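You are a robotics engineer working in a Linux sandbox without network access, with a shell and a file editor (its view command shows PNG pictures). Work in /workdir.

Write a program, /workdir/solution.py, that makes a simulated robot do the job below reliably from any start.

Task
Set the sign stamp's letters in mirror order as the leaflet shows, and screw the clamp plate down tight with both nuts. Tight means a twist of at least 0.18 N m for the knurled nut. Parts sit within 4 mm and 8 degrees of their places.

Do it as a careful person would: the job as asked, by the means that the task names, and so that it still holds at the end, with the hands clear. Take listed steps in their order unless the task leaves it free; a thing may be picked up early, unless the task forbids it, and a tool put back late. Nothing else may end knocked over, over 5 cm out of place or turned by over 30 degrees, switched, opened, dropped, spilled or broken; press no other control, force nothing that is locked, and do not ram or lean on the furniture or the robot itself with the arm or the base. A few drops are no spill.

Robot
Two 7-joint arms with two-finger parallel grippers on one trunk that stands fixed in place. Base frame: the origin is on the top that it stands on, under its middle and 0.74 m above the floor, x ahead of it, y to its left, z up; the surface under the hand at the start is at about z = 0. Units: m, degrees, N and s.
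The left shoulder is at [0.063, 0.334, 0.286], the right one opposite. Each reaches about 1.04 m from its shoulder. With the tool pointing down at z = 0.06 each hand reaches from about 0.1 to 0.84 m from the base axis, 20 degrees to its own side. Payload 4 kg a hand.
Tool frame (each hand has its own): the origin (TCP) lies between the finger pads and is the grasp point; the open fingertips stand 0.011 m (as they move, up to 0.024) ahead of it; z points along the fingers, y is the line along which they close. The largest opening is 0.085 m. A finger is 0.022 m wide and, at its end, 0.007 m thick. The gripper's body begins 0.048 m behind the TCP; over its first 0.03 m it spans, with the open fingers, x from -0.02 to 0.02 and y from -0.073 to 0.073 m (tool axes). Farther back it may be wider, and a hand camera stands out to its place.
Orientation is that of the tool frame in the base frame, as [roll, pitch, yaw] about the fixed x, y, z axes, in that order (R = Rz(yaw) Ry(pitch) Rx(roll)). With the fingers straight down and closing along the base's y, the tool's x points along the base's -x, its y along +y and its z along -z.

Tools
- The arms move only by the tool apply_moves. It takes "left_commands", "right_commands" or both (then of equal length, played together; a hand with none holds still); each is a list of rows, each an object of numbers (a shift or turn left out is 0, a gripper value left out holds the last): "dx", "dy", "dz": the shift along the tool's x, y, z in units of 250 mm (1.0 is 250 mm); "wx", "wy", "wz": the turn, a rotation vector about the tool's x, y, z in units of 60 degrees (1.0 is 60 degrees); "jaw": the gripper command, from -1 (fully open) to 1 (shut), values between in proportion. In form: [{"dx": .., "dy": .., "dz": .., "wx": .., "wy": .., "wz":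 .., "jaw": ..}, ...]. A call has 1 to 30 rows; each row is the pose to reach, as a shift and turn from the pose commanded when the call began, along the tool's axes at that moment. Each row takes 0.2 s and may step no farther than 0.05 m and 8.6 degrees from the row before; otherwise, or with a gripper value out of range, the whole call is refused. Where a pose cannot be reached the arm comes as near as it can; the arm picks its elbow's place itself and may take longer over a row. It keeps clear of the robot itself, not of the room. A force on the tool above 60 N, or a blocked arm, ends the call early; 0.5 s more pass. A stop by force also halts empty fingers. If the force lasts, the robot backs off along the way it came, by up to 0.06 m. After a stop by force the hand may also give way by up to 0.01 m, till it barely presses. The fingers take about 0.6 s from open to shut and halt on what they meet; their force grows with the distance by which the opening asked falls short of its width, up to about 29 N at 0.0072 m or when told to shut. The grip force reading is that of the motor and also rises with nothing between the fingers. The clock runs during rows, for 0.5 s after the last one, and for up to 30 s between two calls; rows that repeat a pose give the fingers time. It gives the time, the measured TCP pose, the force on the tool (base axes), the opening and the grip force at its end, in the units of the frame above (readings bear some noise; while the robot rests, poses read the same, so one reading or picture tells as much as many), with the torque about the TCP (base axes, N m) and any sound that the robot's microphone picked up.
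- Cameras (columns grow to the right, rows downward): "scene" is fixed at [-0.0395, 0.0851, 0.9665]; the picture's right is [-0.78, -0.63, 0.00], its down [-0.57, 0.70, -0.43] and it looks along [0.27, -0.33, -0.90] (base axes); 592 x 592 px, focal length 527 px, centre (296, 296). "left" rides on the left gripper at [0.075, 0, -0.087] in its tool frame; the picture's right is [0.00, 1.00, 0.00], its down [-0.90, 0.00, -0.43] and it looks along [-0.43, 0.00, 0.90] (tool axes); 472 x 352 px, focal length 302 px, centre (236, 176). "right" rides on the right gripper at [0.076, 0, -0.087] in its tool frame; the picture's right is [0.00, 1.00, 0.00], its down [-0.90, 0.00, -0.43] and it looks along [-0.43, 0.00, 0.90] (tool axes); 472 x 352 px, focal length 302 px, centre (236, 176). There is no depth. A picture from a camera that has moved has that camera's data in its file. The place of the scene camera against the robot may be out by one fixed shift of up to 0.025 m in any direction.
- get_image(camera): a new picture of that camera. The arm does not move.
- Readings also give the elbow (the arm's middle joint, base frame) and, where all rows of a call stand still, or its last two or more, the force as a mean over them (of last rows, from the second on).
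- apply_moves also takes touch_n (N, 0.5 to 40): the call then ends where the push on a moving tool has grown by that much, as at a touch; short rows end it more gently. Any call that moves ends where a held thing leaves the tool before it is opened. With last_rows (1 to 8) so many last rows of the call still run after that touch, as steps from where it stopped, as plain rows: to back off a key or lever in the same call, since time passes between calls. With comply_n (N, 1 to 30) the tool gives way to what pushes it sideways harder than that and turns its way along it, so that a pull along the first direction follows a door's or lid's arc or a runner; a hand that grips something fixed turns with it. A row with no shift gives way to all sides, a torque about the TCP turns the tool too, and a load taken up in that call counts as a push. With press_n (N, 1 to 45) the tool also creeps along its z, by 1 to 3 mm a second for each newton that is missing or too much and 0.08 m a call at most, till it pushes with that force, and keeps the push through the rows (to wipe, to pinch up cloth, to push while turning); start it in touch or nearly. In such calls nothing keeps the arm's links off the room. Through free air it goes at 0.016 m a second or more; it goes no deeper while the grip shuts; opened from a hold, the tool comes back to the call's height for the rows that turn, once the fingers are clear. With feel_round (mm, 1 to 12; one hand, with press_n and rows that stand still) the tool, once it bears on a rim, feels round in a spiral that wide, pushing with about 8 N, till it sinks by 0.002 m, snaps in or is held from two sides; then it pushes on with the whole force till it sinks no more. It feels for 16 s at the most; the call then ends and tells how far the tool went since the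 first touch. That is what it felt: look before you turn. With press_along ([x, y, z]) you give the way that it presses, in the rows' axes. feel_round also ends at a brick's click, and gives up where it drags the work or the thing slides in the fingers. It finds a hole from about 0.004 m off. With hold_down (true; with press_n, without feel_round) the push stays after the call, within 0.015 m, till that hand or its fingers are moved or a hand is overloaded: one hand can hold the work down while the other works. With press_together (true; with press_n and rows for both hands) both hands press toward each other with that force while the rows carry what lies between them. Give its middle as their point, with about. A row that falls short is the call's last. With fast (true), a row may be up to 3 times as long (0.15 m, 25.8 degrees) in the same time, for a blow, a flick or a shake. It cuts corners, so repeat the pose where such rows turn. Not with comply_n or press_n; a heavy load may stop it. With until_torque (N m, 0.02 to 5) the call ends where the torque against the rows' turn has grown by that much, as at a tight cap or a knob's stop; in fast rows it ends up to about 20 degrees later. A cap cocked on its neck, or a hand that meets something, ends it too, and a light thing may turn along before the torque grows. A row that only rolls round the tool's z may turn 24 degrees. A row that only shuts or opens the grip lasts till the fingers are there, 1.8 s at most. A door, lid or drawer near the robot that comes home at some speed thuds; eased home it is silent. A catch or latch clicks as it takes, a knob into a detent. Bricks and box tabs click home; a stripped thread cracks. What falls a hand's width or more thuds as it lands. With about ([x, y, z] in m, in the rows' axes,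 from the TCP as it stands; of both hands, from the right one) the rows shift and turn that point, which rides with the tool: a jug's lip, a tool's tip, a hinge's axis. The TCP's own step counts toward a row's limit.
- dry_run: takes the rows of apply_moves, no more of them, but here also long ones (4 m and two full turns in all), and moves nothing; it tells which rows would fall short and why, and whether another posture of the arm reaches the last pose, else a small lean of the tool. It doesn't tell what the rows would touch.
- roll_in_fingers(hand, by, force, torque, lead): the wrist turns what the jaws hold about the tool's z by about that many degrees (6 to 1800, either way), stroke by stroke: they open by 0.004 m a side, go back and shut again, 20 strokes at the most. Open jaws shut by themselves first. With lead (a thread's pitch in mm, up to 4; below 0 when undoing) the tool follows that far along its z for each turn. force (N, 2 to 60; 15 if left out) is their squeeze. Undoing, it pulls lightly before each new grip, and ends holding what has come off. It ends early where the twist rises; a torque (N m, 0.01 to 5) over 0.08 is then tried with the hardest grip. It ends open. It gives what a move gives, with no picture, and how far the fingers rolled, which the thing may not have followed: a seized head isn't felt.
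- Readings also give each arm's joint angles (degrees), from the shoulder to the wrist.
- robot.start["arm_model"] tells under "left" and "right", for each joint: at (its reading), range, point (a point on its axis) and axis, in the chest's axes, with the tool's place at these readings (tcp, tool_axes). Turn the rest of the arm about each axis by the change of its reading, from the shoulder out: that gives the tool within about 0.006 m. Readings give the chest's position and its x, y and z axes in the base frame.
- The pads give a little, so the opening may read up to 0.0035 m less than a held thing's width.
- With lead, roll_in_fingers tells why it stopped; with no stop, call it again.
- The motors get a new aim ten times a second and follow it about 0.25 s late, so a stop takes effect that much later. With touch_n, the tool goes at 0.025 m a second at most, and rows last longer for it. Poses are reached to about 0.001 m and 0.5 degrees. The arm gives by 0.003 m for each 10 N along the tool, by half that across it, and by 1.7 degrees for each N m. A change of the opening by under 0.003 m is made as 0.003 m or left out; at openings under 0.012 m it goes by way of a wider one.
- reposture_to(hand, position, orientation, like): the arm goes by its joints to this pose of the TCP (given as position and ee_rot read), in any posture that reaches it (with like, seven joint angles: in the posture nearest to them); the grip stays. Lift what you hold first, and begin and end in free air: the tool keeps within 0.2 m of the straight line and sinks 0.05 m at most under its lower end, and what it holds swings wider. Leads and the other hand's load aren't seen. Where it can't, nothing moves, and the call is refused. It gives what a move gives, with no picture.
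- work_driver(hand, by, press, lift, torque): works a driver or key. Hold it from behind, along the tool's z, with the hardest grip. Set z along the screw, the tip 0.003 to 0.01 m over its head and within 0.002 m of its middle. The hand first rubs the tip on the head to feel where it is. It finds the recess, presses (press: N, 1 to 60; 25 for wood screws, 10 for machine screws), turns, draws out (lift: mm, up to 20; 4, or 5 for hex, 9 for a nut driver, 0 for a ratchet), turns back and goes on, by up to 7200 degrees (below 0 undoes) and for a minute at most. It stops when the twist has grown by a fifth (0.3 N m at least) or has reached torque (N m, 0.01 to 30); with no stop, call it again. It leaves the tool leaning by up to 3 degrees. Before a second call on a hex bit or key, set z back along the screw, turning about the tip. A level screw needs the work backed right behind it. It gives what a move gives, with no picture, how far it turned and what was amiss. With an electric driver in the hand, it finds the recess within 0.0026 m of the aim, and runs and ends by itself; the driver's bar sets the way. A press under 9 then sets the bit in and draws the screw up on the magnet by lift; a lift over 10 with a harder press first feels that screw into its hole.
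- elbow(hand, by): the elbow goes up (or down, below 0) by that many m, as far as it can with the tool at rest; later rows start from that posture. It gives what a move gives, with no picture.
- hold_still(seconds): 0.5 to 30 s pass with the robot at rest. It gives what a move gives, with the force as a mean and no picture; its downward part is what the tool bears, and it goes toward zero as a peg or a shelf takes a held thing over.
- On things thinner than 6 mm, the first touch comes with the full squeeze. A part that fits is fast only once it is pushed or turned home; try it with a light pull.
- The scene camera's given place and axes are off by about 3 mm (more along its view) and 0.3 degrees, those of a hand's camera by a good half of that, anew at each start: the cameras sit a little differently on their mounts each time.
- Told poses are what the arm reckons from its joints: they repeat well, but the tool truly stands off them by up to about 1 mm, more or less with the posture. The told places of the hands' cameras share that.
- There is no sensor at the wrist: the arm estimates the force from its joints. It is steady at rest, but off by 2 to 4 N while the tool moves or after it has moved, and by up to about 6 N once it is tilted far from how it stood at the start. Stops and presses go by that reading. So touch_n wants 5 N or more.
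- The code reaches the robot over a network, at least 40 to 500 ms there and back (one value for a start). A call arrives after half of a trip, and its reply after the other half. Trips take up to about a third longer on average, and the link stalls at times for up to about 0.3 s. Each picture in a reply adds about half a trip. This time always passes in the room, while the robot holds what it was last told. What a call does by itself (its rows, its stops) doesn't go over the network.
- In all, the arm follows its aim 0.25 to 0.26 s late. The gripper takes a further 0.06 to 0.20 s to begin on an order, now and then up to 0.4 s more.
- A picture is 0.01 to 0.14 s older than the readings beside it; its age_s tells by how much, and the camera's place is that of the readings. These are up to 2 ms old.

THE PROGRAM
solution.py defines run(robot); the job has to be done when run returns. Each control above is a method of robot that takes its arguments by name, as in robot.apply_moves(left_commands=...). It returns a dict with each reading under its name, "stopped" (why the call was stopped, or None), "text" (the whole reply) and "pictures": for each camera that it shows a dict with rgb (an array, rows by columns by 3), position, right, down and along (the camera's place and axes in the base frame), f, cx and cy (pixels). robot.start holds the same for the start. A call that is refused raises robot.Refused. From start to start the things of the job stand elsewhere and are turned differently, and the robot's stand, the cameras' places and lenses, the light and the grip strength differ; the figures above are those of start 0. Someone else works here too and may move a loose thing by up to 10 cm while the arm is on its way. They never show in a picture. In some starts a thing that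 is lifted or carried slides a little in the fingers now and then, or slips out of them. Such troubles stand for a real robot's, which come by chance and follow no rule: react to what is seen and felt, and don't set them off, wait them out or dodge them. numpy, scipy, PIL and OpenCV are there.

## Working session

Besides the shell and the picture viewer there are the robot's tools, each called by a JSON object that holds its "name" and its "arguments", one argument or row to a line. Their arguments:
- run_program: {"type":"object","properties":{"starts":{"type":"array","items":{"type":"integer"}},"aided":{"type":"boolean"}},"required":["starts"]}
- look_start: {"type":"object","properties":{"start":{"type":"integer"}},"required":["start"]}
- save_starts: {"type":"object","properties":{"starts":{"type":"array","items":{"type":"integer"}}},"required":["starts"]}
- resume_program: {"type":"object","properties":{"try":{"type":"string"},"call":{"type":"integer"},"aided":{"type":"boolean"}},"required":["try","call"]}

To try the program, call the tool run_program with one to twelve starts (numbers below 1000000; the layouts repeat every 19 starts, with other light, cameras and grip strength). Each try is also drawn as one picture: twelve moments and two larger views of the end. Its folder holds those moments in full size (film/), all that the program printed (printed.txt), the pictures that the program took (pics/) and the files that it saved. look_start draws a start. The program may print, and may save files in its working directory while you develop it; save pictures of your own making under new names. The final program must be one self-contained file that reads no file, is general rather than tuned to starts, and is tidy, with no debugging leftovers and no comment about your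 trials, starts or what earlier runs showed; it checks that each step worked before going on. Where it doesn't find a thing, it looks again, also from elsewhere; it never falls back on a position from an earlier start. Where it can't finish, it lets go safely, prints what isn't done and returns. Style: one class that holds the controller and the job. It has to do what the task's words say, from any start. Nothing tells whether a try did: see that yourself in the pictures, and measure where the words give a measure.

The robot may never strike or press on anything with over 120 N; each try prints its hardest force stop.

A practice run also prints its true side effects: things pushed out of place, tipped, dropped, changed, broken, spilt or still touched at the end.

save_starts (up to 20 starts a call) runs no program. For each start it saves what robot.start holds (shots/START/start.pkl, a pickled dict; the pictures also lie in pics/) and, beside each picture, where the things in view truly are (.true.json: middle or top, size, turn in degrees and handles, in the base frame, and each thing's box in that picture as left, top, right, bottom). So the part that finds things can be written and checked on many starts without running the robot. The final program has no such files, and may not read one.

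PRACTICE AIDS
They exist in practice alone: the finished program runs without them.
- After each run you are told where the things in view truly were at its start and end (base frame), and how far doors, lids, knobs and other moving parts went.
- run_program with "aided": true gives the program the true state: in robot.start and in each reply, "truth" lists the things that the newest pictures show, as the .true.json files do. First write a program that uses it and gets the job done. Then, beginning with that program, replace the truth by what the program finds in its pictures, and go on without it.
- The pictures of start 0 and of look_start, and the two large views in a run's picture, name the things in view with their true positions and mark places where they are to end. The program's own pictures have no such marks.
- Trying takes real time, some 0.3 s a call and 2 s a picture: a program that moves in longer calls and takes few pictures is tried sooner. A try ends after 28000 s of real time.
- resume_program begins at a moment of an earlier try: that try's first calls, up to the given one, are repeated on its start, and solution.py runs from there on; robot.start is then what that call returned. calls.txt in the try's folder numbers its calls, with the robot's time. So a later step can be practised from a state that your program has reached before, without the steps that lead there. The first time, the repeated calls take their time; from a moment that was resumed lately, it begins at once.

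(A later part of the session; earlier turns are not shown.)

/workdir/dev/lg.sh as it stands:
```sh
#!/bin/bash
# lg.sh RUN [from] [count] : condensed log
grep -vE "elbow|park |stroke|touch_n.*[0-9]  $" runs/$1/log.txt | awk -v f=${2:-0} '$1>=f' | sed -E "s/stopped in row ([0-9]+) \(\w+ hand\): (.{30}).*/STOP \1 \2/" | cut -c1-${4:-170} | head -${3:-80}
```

View /workdir/runs/023_start1/film.png

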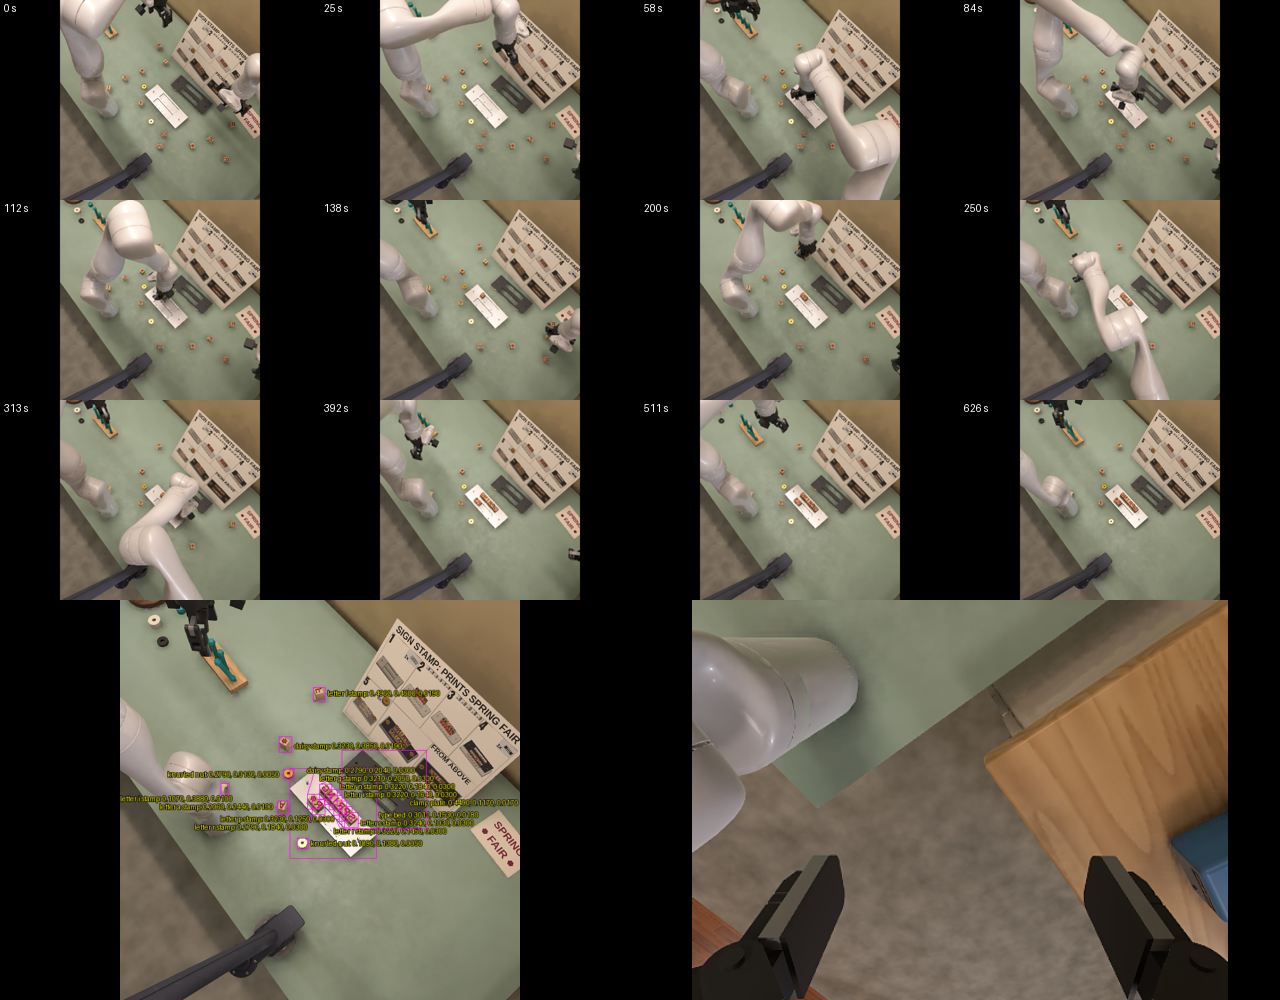

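```bash
cd /workdir && sed -n 1,50p runs/023_start1/log.txt | cut -c1-150; echo; dev/lg.sh 023_start1 240 42 190
```

```text
  2    4.1 survey
  2    4.1  park right
  8   15.4  observe left view3 AGSn
 11   19.8  observe left view4 AGNSdnp
 14   23.9  observe left view5 AFGINSddnnp
 17   27.5  observe left view6 AFGIINPSddnnp
 20   34.0  elbow left dt 2.3 37.2 -> 20.8 moved 0.0005916 
 21   34.0  observe left view7 AFGIINPSddnnp
 21   34.0  park left
 26   40.1  observe right view8 AFGIINPRSddnnp
 29   43.8  observe right view9 AFGIINPRRSddnnp
 32   47.3  observe right view10 AFGIINPRRSddnnp
 35   51.9 observe right view11 AFGIINPRRSddnnp
 38   58.4 elbow right dt 1.6 -34.8 -> -18 moved 0.0003317 
 39   58.4 observe right view12 AFGIINPRRSddnnp
 42   65.8 elbow right dt 2.4 -44.6 -> -0.1 moved 0.0006708 
 43   65.8 observe right view13 AFGIINPRRSddnnp
 43   65.8 mount right [-1.35, -0.11, 0.79, 0.25, -0.05, 0.0] [0.9891 632] P(0.3003 0.1537 0.0000 y-88.4 l0.0)
 43   65.8 park right
 48   74.1 observe left view14 AFGIINPRRSddnnp
 51   79.4 elbow left dt 1 -37.6 -> -37.6 moved 0.0001414 
 52   79.4 observe left view15 AFGIINPRRSddnnp
 55   85.2 elbow left dt 1.5 -66.6 -> -51.3 moved 0.0002236 
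 56   85.2 observe left view16 AFGIINPRRSddnnp
 56   85.2 mount left [1.24, 0.4, 1.99, 0.01, 0.08, 0.03] [0.9942 545] P(0.3020 0.1540 0.0000 y-88.0 l0.0)
 59   88.6 observe left view17 AFGIINPRRSddnnp
 59   88.6 take way(left stamp:G:loose P(0.2006 0.0440 0.0410 y146.4 l0.0))
 61   92.9  play left 11 {'touch_n': 8.0} err [-0.3, 0.1, 0.1, -0.1, 0.0, -0.0] F [-0.7, 1.1, 1.6] w 0.0355  
 64   97.0 seat_stamp left the G stamp of the upper row
 68  106.8  grip view18 True [-0.6, 0.9, -0.0, -0.0, -0.1, -0.0] sup [0.8797 135]
 68  106.8  bed view18 True [0.0, 0.5, 0.0] sup [0.9966 145]
 70  112.1  play left 15 {'touch_n': 6.0} err [0.0, -0.1, 0.1, -0.2, 0.2, -0.2] F [-0.8, 0.9, 0.9] w 0.0221  
 71  113.4  play left 3 {'touch_n': 6.0} err [-0.3, 0.0, 0.1, 0.2, -0.1, 0.1] F [-2.9, -1.0, -0.5] w 0.0221  
 75  117.8 bed view19 True [0.3, -0.2, -0.0] sup [0.983 186]
 75  117.8 sits stamp G 1 1 0.8263 158 0.9739 [1.5, 0.3, -0.1, 0.6, -2.5, 0.9]
 75  117.8 park left
 80  124.8 observe right view20 AFIINPRRSddnnp
 80  124.8 take way(right stamp:N:loose P(0.3562 -0.1210 0.0410 y-170.5 l0.0))
 82  128.8  play right 10 {'touch_n': 8.0} err [0.3, -0.1, 0.2, 0.2, 0.3, -0.1] F [-1.0, -0.4, 0.3] w 0.0365  
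 83  130.1  forget stamp:N:held
 85  132.8 FAILED take
 85  132.8 look_round
 88  135.1  observe right view21 AFIINPRRSddnnp
 91  138.1 observe right view22 AFIINPRRSddnnp
 91  138.1 take way(right stamp:N:loose P(0.4343 -0.1730 0.0410 y-161.8 l0.0))
 93  142.3  play right 11 {'touch_n': 8.0} err [-0.2, -0.2, 0.1, 0.1, 0.1, -0.1] F [-0.5, -1.0, 0.0] w 0.0355  
 96  146.0 seat_stamp right the N stamp of the upper row
100  155.2  grip view23 True [-0.0, -0.1, 0.5, 0.0, 0.2, 0.0] sup [0.9527 110]
100  155.2  bed view23 True [1.2, -2.1, -0.7] sup [0.9861 144]
102  161.3  play right 15 {'touch_n': 6.0} err [0.2, 0.1, -5.8, 0.1, -0.2, -0.2] F [0.4, 0.0, -0.6] w 0.0221 stopped in row 15 (right hand): the force

243  380.0 observe left view46 AFIdnnp
243  380.0 take way(left stamp:I:loose P(0.1287 0.4252 0.0388 y44.6 l35.0))
248  387.9  play left 4 {} err [-0.5, -0.1, 2.9, 0.3, 0.2, 0.0] F [-3.1, -1.8, -0.8] w 0 STOP 4 the held thing left the tool; 
248  387.9  forget stamp:I:held
248  387.9 FAILED take
248  387.9 look_round
251  391.8  observe left view47 AFdnnp STRAY stamp [0.108, 0.388, 0.009, 89.0] n1 s0.97 f0.78
251  391.8 survey  0
254  396.7  observe left view48 AFdnnp STRAY stamp [0.108, 0.388, 0.009, 89.0] n1 s0.97 f0.78
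257  399.8  observe left view49 AFdnnp STRAY stamp [0.108, 0.388, 0.009, 89.0] n1 s0.97 f0.78
260  402.5  observe left view50 AFdnnp STRAY stamp [0.108, 0.388, 0.009, 89.0] n1 s0.97 f0.78
263  405.4  observe left view51 AFdnnp STRAY stamp [0.108, 0.388, 0.009, 89.0] n1 s0.97 f0.78
266  408.6  observe left view52 AFdnnp STRAY stamp [0.109, 0.388, 0.01, 89.0] n2 s0.89 f0.74
271  414.5  observe right view53 AFdnnp STRAY stamp [0.109, 0.388, 0.01, 89.0] n2 s0.89 f0.74
274  417.2  observe right view54 AFdnnp STRAY stamp [0.109, 0.388, 0.01, 89.0] n2 s0.89 f0.74
277  420.3  observe right view55 AFdnnp STRAY stamp [0.109, 0.388, 0.01, 89.0] n2 s0.89 f0.74
280  424.2  observe right view56 AFdnnp STRAY stamp [0.109, 0.388, 0.01, 89.0] n2 s0.89 f0.74
280  424.2 survey  1
283  429.8  observe right view57 AFdnnp STRAY stamp [0.109, 0.388, 0.01, 89.0] n2 s0.89 f0.74
286  434.6  observe right view58 AFdnnp STRAY stamp [0.109, 0.388, 0.01, 89.0] n2 s0.89 f0.74
289  438.2  observe right view59 AFdnnp STRAY stamp [0.109, 0.388, 0.01, 89.0] n2 s0.89 f0.74
292  445.4  observe right view60 AFdnnp STRAY stamp [0.109, 0.388, 0.01, 89.0] n2 s0.89 f0.74
295  449.3  observe right view61 AFdnnp STRAY stamp [0.109, 0.388, 0.01, 89.0] n2 s0.89 f0.74
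300  457.8  observe left view62 AFdnnp STRAY stamp [0.109, 0.388, 0.01, 89.0] n2 s0.89 f0.74
303  460.7  observe left view63 AFdnnp STRAY stamp [0.109, 0.388, 0.01, 89.0] n2 s0.89 f0.74
307  467.8  observe left view64 AFdnnp STRAY stamp [0.109, 0.388, 0.01, 89.0] n2 s0.89 f0.74
310  470.8  observe left view65 AFdnnp STRAY stamp [0.109, 0.388, 0.009, 89.0] n3 s0.92 f0.79
314  475.5  observe left view66 AFdnnp STRAY stamp [0.109, 0.388, 0.009, 89.0] n3 s0.94 f0.80 STRAY stamp [0.318, 0.7, 0.01, 90.0] n1 s0.72 f0.81
314  475.5 unwind left
317  480.5  reposture left P(0.1403 0.6284 0.3400 y89.1 l0.0)
321  489.4 observe left view67 AFdnnp STRAY stamp [0.109, 0.388, 0.009, 89.0] n3 s0.94 f0.80 STRAY stamp [0.318, 0.7, 0.01, 90.0] n1 s0.72 f0.81
321  489.4 forget stamp:None:stray
321  489.4 look_round
321  489.4 survey  0
325  500.6  observe left view68 AFdnnp STRAY stamp [0.109, 0.388, 0.009, 89.0] n3 s0.94 f0.80
328  504.1  observe left view69 AFdnnp STRAY stamp [0.109, 0.388, 0.009, 89.0] n3 s0.94 f0.80
331  507.6  observe left view70 AFdnnp STRAY stamp [0.109, 0.388, 0.009, 89.0] n3 s0.94 f0.80
334  510.7  observe left view71 AFdnnp STRAY stamp [0.109, 0.388, 0.009, 89.0] n3 s0.94 f0.80
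337  513.8  observe left view72 AFdnnp STRAY stamp [0.109, 0.388, 0.009, 89.0] n3 s0.93 f0.80
342  520.8  observe right view73 AFdnnp STRAY stamp [0.109, 0.388, 0.009, 89.0] n3 s0.93 f0.80
345  523.5  observe right view74 AFdnnp STRAY stamp [0.109, 0.388, 0.009, 89.0] n3 s0.93 f0.80
348  526.5  observe right view75 AFdnnp STRAY stamp [0.109, 0.388, 0.009, 89.0] n3 s0.93 f0.80
```

```bash
cd /workdir && wc -l src/*.py dev/dbg.py && cat src/00_head.py src/10_control.py
```

```text
   202 src/00_head.py
   115 src/10_control.py
   243 src/20_plan.py
   209 src/30_look.py
   239 src/35_find.py
   197 src/37_track.py
   209 src/40_grasp.py
   345 src/50_job.py
    75 dev/dbg.py
  1834 total
"""Sets the letters of a sign stamp in mirror order and screws the clamp plate down with both nuts.

Lengths are in metres and angles in degrees. A pose is a 4 x 4 matrix. The frame of a part has its
origin in the middle of its underside; on the bed and on a stamp, x runs along the row of letters
and y towards their heads.
"""
import collections
import contextlib
import itertools
from types import SimpleNamespace

import cv2
import numpy as np
from numpy.linalg import inv, norm
from scipy import ndimage
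from scipy.spatial.transform import Rotation


def turn(axis, degrees):
    """Poses that turn about the x, y or z axis."""
    angle = np.radians(np.asarray(degrees, float))
    i, j = {"x": (1, 2), "y": (2, 0), "z": (0, 1)}[axis]
    pose = np.tile(np.eye(4), angle.shape + (1, 1))
    pose[..., i, i] = pose[..., j, j] = np.cos(angle)
    pose[..., j, i], pose[..., i, j] = np.sin(angle), -np.sin(angle)
    return pose


def shift(x=0.0, y=0.0, z=0.0):
    pose = np.eye(4)
    pose[:3, 3] = x, y, z
    return pose


def flat(x, y, yaw, z=0.0):
    return shift(x, y, z) @ turn("z", yaw)


def from_vector(vector):
    """The pose with this shift and this rotation vector."""
    pose = shift(*vector[:3])
    pose[:3, :3] = Rotation.from_rotvec(np.radians(vector[3:])).as_matrix()
    return pose


def to_vector(pose):
    spin = np.degrees(Rotation.from_matrix(pose[..., :3, :3]).as_rotvec())
    return np.concatenate([pose[..., :3, 3], spin], axis=-1)


def carry(pose, points):
    """Points given in the frame of a pose (or of many), told in the frame around it."""
    return np.asarray(points, float) @ np.swapaxes(pose[..., :3, :3], -1, -2) + pose[..., None, :3, 3]


def yaw_of(pose):
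    return np.degrees(np.arctan2(pose[1, 0], pose[0, 0]))


def lean_of(pose):
    """How far the z axis stands off the vertical."""
    return np.degrees(np.arccos(np.clip(pose[2, 2], -1, 1)))


def apart(first, second):
    """The level distance between two poses."""
    return norm(first[:2, 3] - second[:2, 3])


def wrap(degrees):
    return (degrees + 180) % 360 - 180


def unit(vector):
    return vector / (norm(vector) + 1e-12)


def level(distance, degrees):
    """The spread, in six freedoms, of a thing that can only slide and turn on a level top."""
    return [distance, distance, 0, 0, 0, degrees]


def oblong(length, width, y=0.0):
    return np.array([(-1, -1), (1, -1), (1, 1), (-1, 1)]) * [length / 2, width / 2] + [0, y]


def circle(radius, count):
    return radius * turn("z", np.arange(count) * 360 / count)[:, :2, 0]


def corners_of(boxes):
    return np.array([carry(pose, np.array(list(itertools.product((-1, 1), repeat=3))) * half) for pose, half in boxes])


def box(x, y, z):
    """A box from its three spans, as its pose and its half sizes."""
    spans = np.array([x, y, z], float)
    return shift(*spans.mean(axis=1)), abs(spans[:, 1] - spans[:, 0]) / 2


# What the leaflet shows, from left to right as seen from above; the upper row comes first.
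ROWS = ((0.021, ("G", "N", "I", "R", "P", "S")), (-0.021, ("daisy", "R", "I", "A", "F", "daisy")))
SAME_UPSIDE_DOWN = ("I", "N", "daisy")

# The parts.
STAMP_WIDTH, STAMP_DEPTH, STAMP_BODY, STAMP_TOP = 0.0196, 0.022, 0.035, 0.037
FOOT_DEPTH, FOOT_TOP = 0.030, 0.007
BED_LENGTH, BED_WIDTH, BED_TOP = 0.244, 0.090, 0.0184
POCKET_LENGTH, POCKET_WIDTH, POCKET_FLOOR = 0.1214, 0.031, 0.012
ROW_GAP = 0.0018  # the room beside a stamp that is lowered into its row
STUD_X, STUD_TOP = 0.100, 0.037
PLATE_LENGTH, PLATE_WIDTH, PLATE_THICK = 0.232, 0.082, 0.006
WINDOW_LENGTH, WINDOW_WIDTH = 0.126, 0.024
PLATE_ON_REST, PLATE_ON_BED = 0.014, POCKET_FLOOR + FOOT_TOP
NUT_RADIUS, NUT_THICK, NUT_BORE, KNURL = 0.013, 0.010, 0.0036, 45.0
NUT_SEAT = PLATE_ON_BED + PLATE_THICK
LEAFLET_WIDTH, LEAFLET_LENGTH, LEAFLET_LEAN, WALL_BEHIND = 0.42, 0.33, 25.0, 0.185


def block(length, width, bottom, top, x=0.0, y=0.0):
    return box((x - length / 2, x + length / 2), (y - width / 2, y + width / 2), (bottom, top))


SOLIDS = {
    "stamp": [block(STAMP_WIDTH, FOOT_DEPTH, 0, FOOT_TOP), block(STAMP_WIDTH, STAMP_DEPTH, 0, STAMP_TOP)],
    "nut": [(turn("z", a) @ shift(z=NUT_THICK / 2), np.array([0.012, 0.005, NUT_THICK / 2])) for a in (0, 45, 90, 135)],
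    "bed": [block(BED_LENGTH, BED_WIDTH, 0, BED_TOP)] + [block(0.006, 0.006, 0, STUD_TOP, x) for x in (-STUD_X, STUD_X)],
    "plate": [block(PLATE_LENGTH, PLATE_WIDTH, 0, PLATE_THICK)],
    "rest": [block(0.012, 0.09, 0, PLATE_ON_REST, x) for x in (-0.078, 0.078)] + [block(0.168, 0.014, 0, PLATE_ON_REST)],
    "leaflet": [(turn("x", -LEAFLET_LEAN) @ shift(0, 0.04, LEAFLET_LENGTH / 2),
                 np.array([LEAFLET_WIDTH / 2 + 0.04, 0.04, LEAFLET_LENGTH / 2])),
                box((-1, 1), (WALL_BEHIND, WALL_BEHIND + 0.3), (0, 1.5))],
}

OPAQUE = {
    "stamp": [block(STAMP_WIDTH, FOOT_DEPTH, 0, FOOT_TOP), block(STAMP_WIDTH, STAMP_DEPTH, 0, STAMP_BODY)],
    "nut": [(pose, half - 0.0005) for pose, half in SOLIDS["nut"]],
    "plate": [block(PLATE_LENGTH, width, 0, PLATE_THICK, 0, y) for width, y in ((0.008, -0.037), (0.018, 0), (0.008, 0.037))]
    + [block(0.053, PLATE_WIDTH, 0, PLATE_THICK, x) for x in (-0.0895, 0.0895)],
}
GLYPH_BOX = block(0.016, 0.018, STAMP_BODY, STAMP_TOP)
MIDDLE = {"stamp": 0.018, "nut": NUT_THICK / 2, "plate": PLATE_THICK / 2}

# The ways in which a small part can lie, each with the turn about the vertical after which it looks the same.
LIES = {"stamp": [(np.eye(4), 180), (turn("y", 90), 360), (turn("x", 98), 360), (turn("x", 180), 180)],
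        "nut": [(np.eye(4), 1), (turn("x", 90), 180)]}

# The axes along which a small part can be gripped, each with the height on the part at which it is gripped.
AXES = {"stamp": [((1, 0, 0), 0.029), ((0, 1, 0), 0.029), ((0, 0, 1), STAMP_TOP / 2)],
        "nut": [((x, y, 0), NUT_THICK / 2) for x, y in circle(1, 12)[:6]]}

# How the large parts are sought: the height of the map, the colours that speak for them, and weighted oblongs (length, width, y).
PATTERNS = {
    "bed": (BED_TOP, {"bright": 1, "dark": 0.4}, [(2, BED_LENGTH, BED_WIDTH, 0), (-1, BED_LENGTH + 0.036, BED_WIDTH + 0.03, 0)]),
    "plate": (PLATE_ON_REST + PLATE_THICK, {"dark": 1, "bright": 0.3},
              [(2, PLATE_LENGTH, PLATE_WIDTH, 0), (-1, PLATE_LENGTH + 0.036, PLATE_WIDTH + 0.03, 0)]
              + [(-2, WINDOW_LENGTH, WINDOW_WIDTH, y) for y, _ in ROWS]),
    "leaflet": (0.0, {"paper": 1}, [(2, LEAFLET_WIDTH, 0.016, 0.008), (-1, LEAFLET_WIDTH + 0.04, 0.036, -0.002)]),
}

# The outlines of the raised glyphs as seen from above, as x, y pairs in tenths of a millimetre.
GLYPHS = {
    "A": ["-20 89 -79 -89 -45 -89 -31 -44 31 -44 45 -89 79 -89 20 89",
          "22 -16 -22 -16 0 55"],
    "F": ["-65 89 -65 60 28 60 28 5 -62 5 -62 -24 28 -24 28 -89 64 -89 64 89"],
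    "G": ["12 88 -22 89 -44 82 -64 68 -74 46 -44 36 -36 50 -22 58 6 60 28 50 41 32 46 0 42 -26 26 -51 6 -60 -22 -58 "
          "-46 -45 -46 -24 -9 -24 -9 4 -80 4 -79 -60 -58 -76 -28 -88 2 -90 34 -82 56 -66 73 -38 79 -4 76 26 66 54 52 71 "
          "36 82"],
    "I": ["-18 -89 18 -89 18 89 -18 89"],
    "N": ["-75 -89 -38 -89 43 40 43 -89 75 -89 75 89 38 89 -43 -40 -43 89 -75 89"],
    "P": ["-58 76 -72 56 -75 28 -68 4 -56 -12 -34 -24 -10 -27 35 -27 35 -89 70 -89 70 89 -16 89 -40 85",
          "35 60 35 3 -16 3 -33 15 -38 33 -31 51 -12 60"],
    "R": ["78 89 -20 89 -46 82 -62 68 -70 46 -68 20 -54 -4 -34 -17 -77 -89 -38 -89 2 -22 43 -22 43 -89 78 -89",
          "-30 50 -16 59 43 59 43 8 -16 9 -30 20 -34 35"],
    "S": ["-44 82 -62 64 -66 46 -36 42 -20 59 8 62 26 57 33 44 22 29 -36 11 -56 2 -70 -14 -74 -34 -69 -62 -50 -80 "
          "-18 -89 26 -88 54 -76 67 -61 74 -42 44 -36 28 -55 2 -62 -20 -59 -38 -48 -39 -34 -22 -20 28 -6 56 8 67 30 "
          "66 54 56 70 38 83 10 89 -14 89"],
    "daisy": ["50 -29 69 -22 79 0 69 22 50 29 54 48 40 68 15 71 0 58 -15 71 -40 68 -54 48 -50 29 -69 22 -79 0 -69 -22 "
              "-50 -29 -54 -48 -40 -68 -15 -71 0 -58 15 -71 40 -68 54 -48"],
}
PATCH_STEP = 0.0009  # the size of a pixel in the small pictures by which glyphs are told apart
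SHARP = 0.0009  # the size of a pixel on a thing, under which a picture is good enough to take the thing by

# The robot.
SIDE = {"left": 1.0, "right": -1.0}
SHOULDER = {hand: np.array([0.06, 0.33 * side, 0.286]) for hand, side in SIDE.items()}
UPPER_ARM, FOREARM, WRIST_TO_TCP, FULL_OPENING = 0.4208, 0.3143, 0.3095, 0.085
WRIST_REACH, ROLL_RANGE = (0.252, 0.722), 176.0
MAST_BOX = box((-0.09, 0.073), (-0.025, 0.025), (0.06, 0.096))
MAST_RODS = [((0, 0, -0.03), (0, 0, 0.02), 0.05), ((0, 0, 0.02), (0, 0, 0.1), 0.033), ((0, 0, 0.1), (-0.185, 0, 0.7), 0.02)]
DOWN = turn("x", 180)  # the tool points down, with its camera on the +x side
CRUISE, TALLEST = 0.34, 0.3  # the TCP's height in unknown air, and that of the tallest thing on the table
UPRIGHT = 0.309  # the wrist's distance from the arm's base at which, at that height, the upper arm stands upright
HOVER = {"stamp": 0.06, "nut": 0.07, "plate": 0.1}  # how far back a hand stands to look at a thing before taking it
NUT_OPENING, STROKE = 0.035, 112.5  # the opening between strokes on a nut, and the turn of one stroke
PAD = 0.012  # how far the middle of the pads lies ahead of the TCP
TOUCH = 6.0  # the push, in N, that counts as a touch
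LOOKOUTS = ((-72, 0.22), (-45, 0.36), (-15, 0.36), (25, 0.28), (75, 0.18))  # bearings, outwards from ahead, and distances from an arm's base

# The map of free air.
MAP_CORNER, MAP_SHAPE, MAP_CELL = np.array([-0.2, -0.75, 0.0]), (80, 120, 32), 0.0125
MAP_POINTS = MAP_CORNER + (np.moveaxis(np.indices(MAP_SHAPE), 0, -1) + 0.5) * MAP_CELL


class SignStamp:
    """Drives both arms, finds the parts with the hand cameras and does the job."""

    def __init__(self, robot):
        self.robot = robot
        self.state = robot.start
        self.random, self.numbers = np.random.default_rng(0), itertools.count()
        self.aim = {hand: self.tool(hand) for hand in SIDE}  # the poses last commanded, from which rows count
        self.doubt = {hand: 1.0 for hand in SIDE}  # the share of the next miss that is put down to an error in the aim
        self.mount = {hand: np.eye(4) for hand in SIDE}  # from each camera's told pose to its true one
        self.table_tint = {}
        self.outlines, self.bank = {}, None
        self.things = []  # each has a kind, a pose and a state: loose, stray (lying anyhow), held, set (in a slot), fixed or gone
        self.bed = self.plate = self.leaflet = None
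        self.slots = list(self.places())
        self.held = {hand: None for hand in SIDE}
        self.spill = None  # where a thing went missing, till that place has been looked at
        self.wary = False  # whether a thing has ever gone missing, so that parts may lie anyhow
        self.unchecked = False  # whether the bed is due for an inspection
        self.seen_free = np.zeros(MAP_SHAPE, bool)
        self.explained = np.zeros(MAP_SHAPE[:2], bool)
        self.roomy = [shoulder[:2] + point for shoulder in SHOULDER.values() for point in circle(0.08, 8)]
        self.clutter = None
        self.parked, self.calibrated = set(), set()
        self.barred = []  # hovers that turned out to be of no use
        self.latest = None  # the picture taken since the last move, if any

    # ---------------------------------------------------------------- control

    def tool(self, hand):
        pose = shift(*self.state[hand + "_position"])
        pose[:3, :3] = Rotation.from_euler("xyz", self.state[hand + "_ee_rot"], degrees=True).as_matrix()
        return pose

    def opening(self, hand):
        return self.state[hand + "_gripper_width"]

    def rows(self, hand, poses):
        """Tool poses as the robot's rows, with turns that run on smoothly past half a circle."""
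        steps = to_vector(inv(self.aim[hand]) @ np.asarray(poses))
        for before, spin in zip(steps[:, 3:], steps[1:, 3:]):
            other_way = spin * (1 - 360 / max(norm(spin), 1e-6))
            if norm(other_way - before) < norm(spin - before):
                spin[:] = other_way
        steps /= [0.25] * 3 + [60] * 3
        return [dict(zip(("dx", "dy", "dz", "wx", "wy", "wz"), step.tolist())) for step in steps]

    def play(self, hand, poses, opening=None, **options):
        """Runs the tool through poses; gives the reason if it did not get to the last."""
        self.parked.discard(hand)
        self.latest = None
        for first in range(0, len(poses), 30):
            part = poses[first:first + 30]
            rows = self.rows(hand, part)
            if opening is not None:
                rows = [dict(row, jaw=float(np.clip(1 - 2 * opening / FULL_OPENING, -1, 1))) for row in rows]
            self.state = self.robot.apply_moves(**{hand + "_commands": rows}, **options)
            reason = self.state["stopped"] or next((key for key in self.state if "out of reach" in key), None)
            self.note_aim(hand, part[-1], reason or "press_n" in options, len(part) > 1 and not options and opening != 0)
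            if reason:
                return reason
        return None

    def note_aim(self, hand, goal, astray, in_air):
        """Keeps the commanded pose after a move. It is taken from the readings after a stop, and drawn towards them in free air."""
        miss, share = to_vector(inv(goal) @ self.tool(hand)), 0.0
        if astray or norm(miss[:3]) > 0.006 or norm(miss[3:]) > 3:
            share = self.doubt[hand] = 1.0
        elif in_air:
            share, self.doubt[hand] = self.doubt[hand], max(self.doubt[hand] / 2, 0.3)
        self.aim[hand] = goal @ from_vector(miss * share)

    @staticmethod
    def line(start, goal, stride):
        vector = to_vector(inv(start) @ goal)
        count = int(max(norm(vector[:3]) / stride, norm(vector[3:]) / 7)) + 1
        return np.array([start @ from_vector(vector * (k + 1) / count) for k in range(count)])

    def straight(self, hand, goal, stride=0.025, **options):
        return self.play(hand, self.line(self.aim[hand], goal, stride), **options)

    def lift(self, hand, height, **options):
        return self.straight(hand, shift(z=height) @ self.aim[hand], **options)

    def set_jaw(self, hand, opening):
        self.play(hand, [self.aim[hand]], opening)

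    def can_follow(self, hand, poses):
        """Asks the robot whether its arm gets through these poses."""
        picks = np.unique(np.linspace(0, len(poses) - 1, 30).round().astype(int))
        try:
            reply = self.robot.dry_run(**{hand + "_commands": self.rows(hand, np.asarray(poses)[picks])})
        except self.robot.Refused:
            return False
        return not any("fall short" in key for key in reply)

    def reposture(self, hand, pose):
        """Goes by the joints to a pose where the tool stands already, with the elbow straight up."""
        orientation = Rotation.from_matrix(pose[:3, :3]).as_euler("xyz", degrees=True)
        try:
            self.state = self.robot.reposture_to(hand=hand, position=pose[:3, 3].tolist(), orientation=orientation.tolist(),
                                                 like=self.joints_for(hand, pose).tolist())
        except self.robot.Refused:
            return False
        self.note_aim(hand, pose, True, False)
        return not self.state["stopped"]

    def raise_elbow(self, hand, allowed):
        """Puts the elbow up again if it has strayed sideways by more than allowed."""
        bearing = self.to_polar(hand, self.tool(hand))[0]
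        if abs((self.state[hand + "_elbow"] - SHOULDER[hand]) @ turn("z", bearing)[:3, 1]) > allowed:
            with contextlib.suppress(self.robot.Refused):
                self.state = self.robot.elbow(hand=hand, by=0.3)
```

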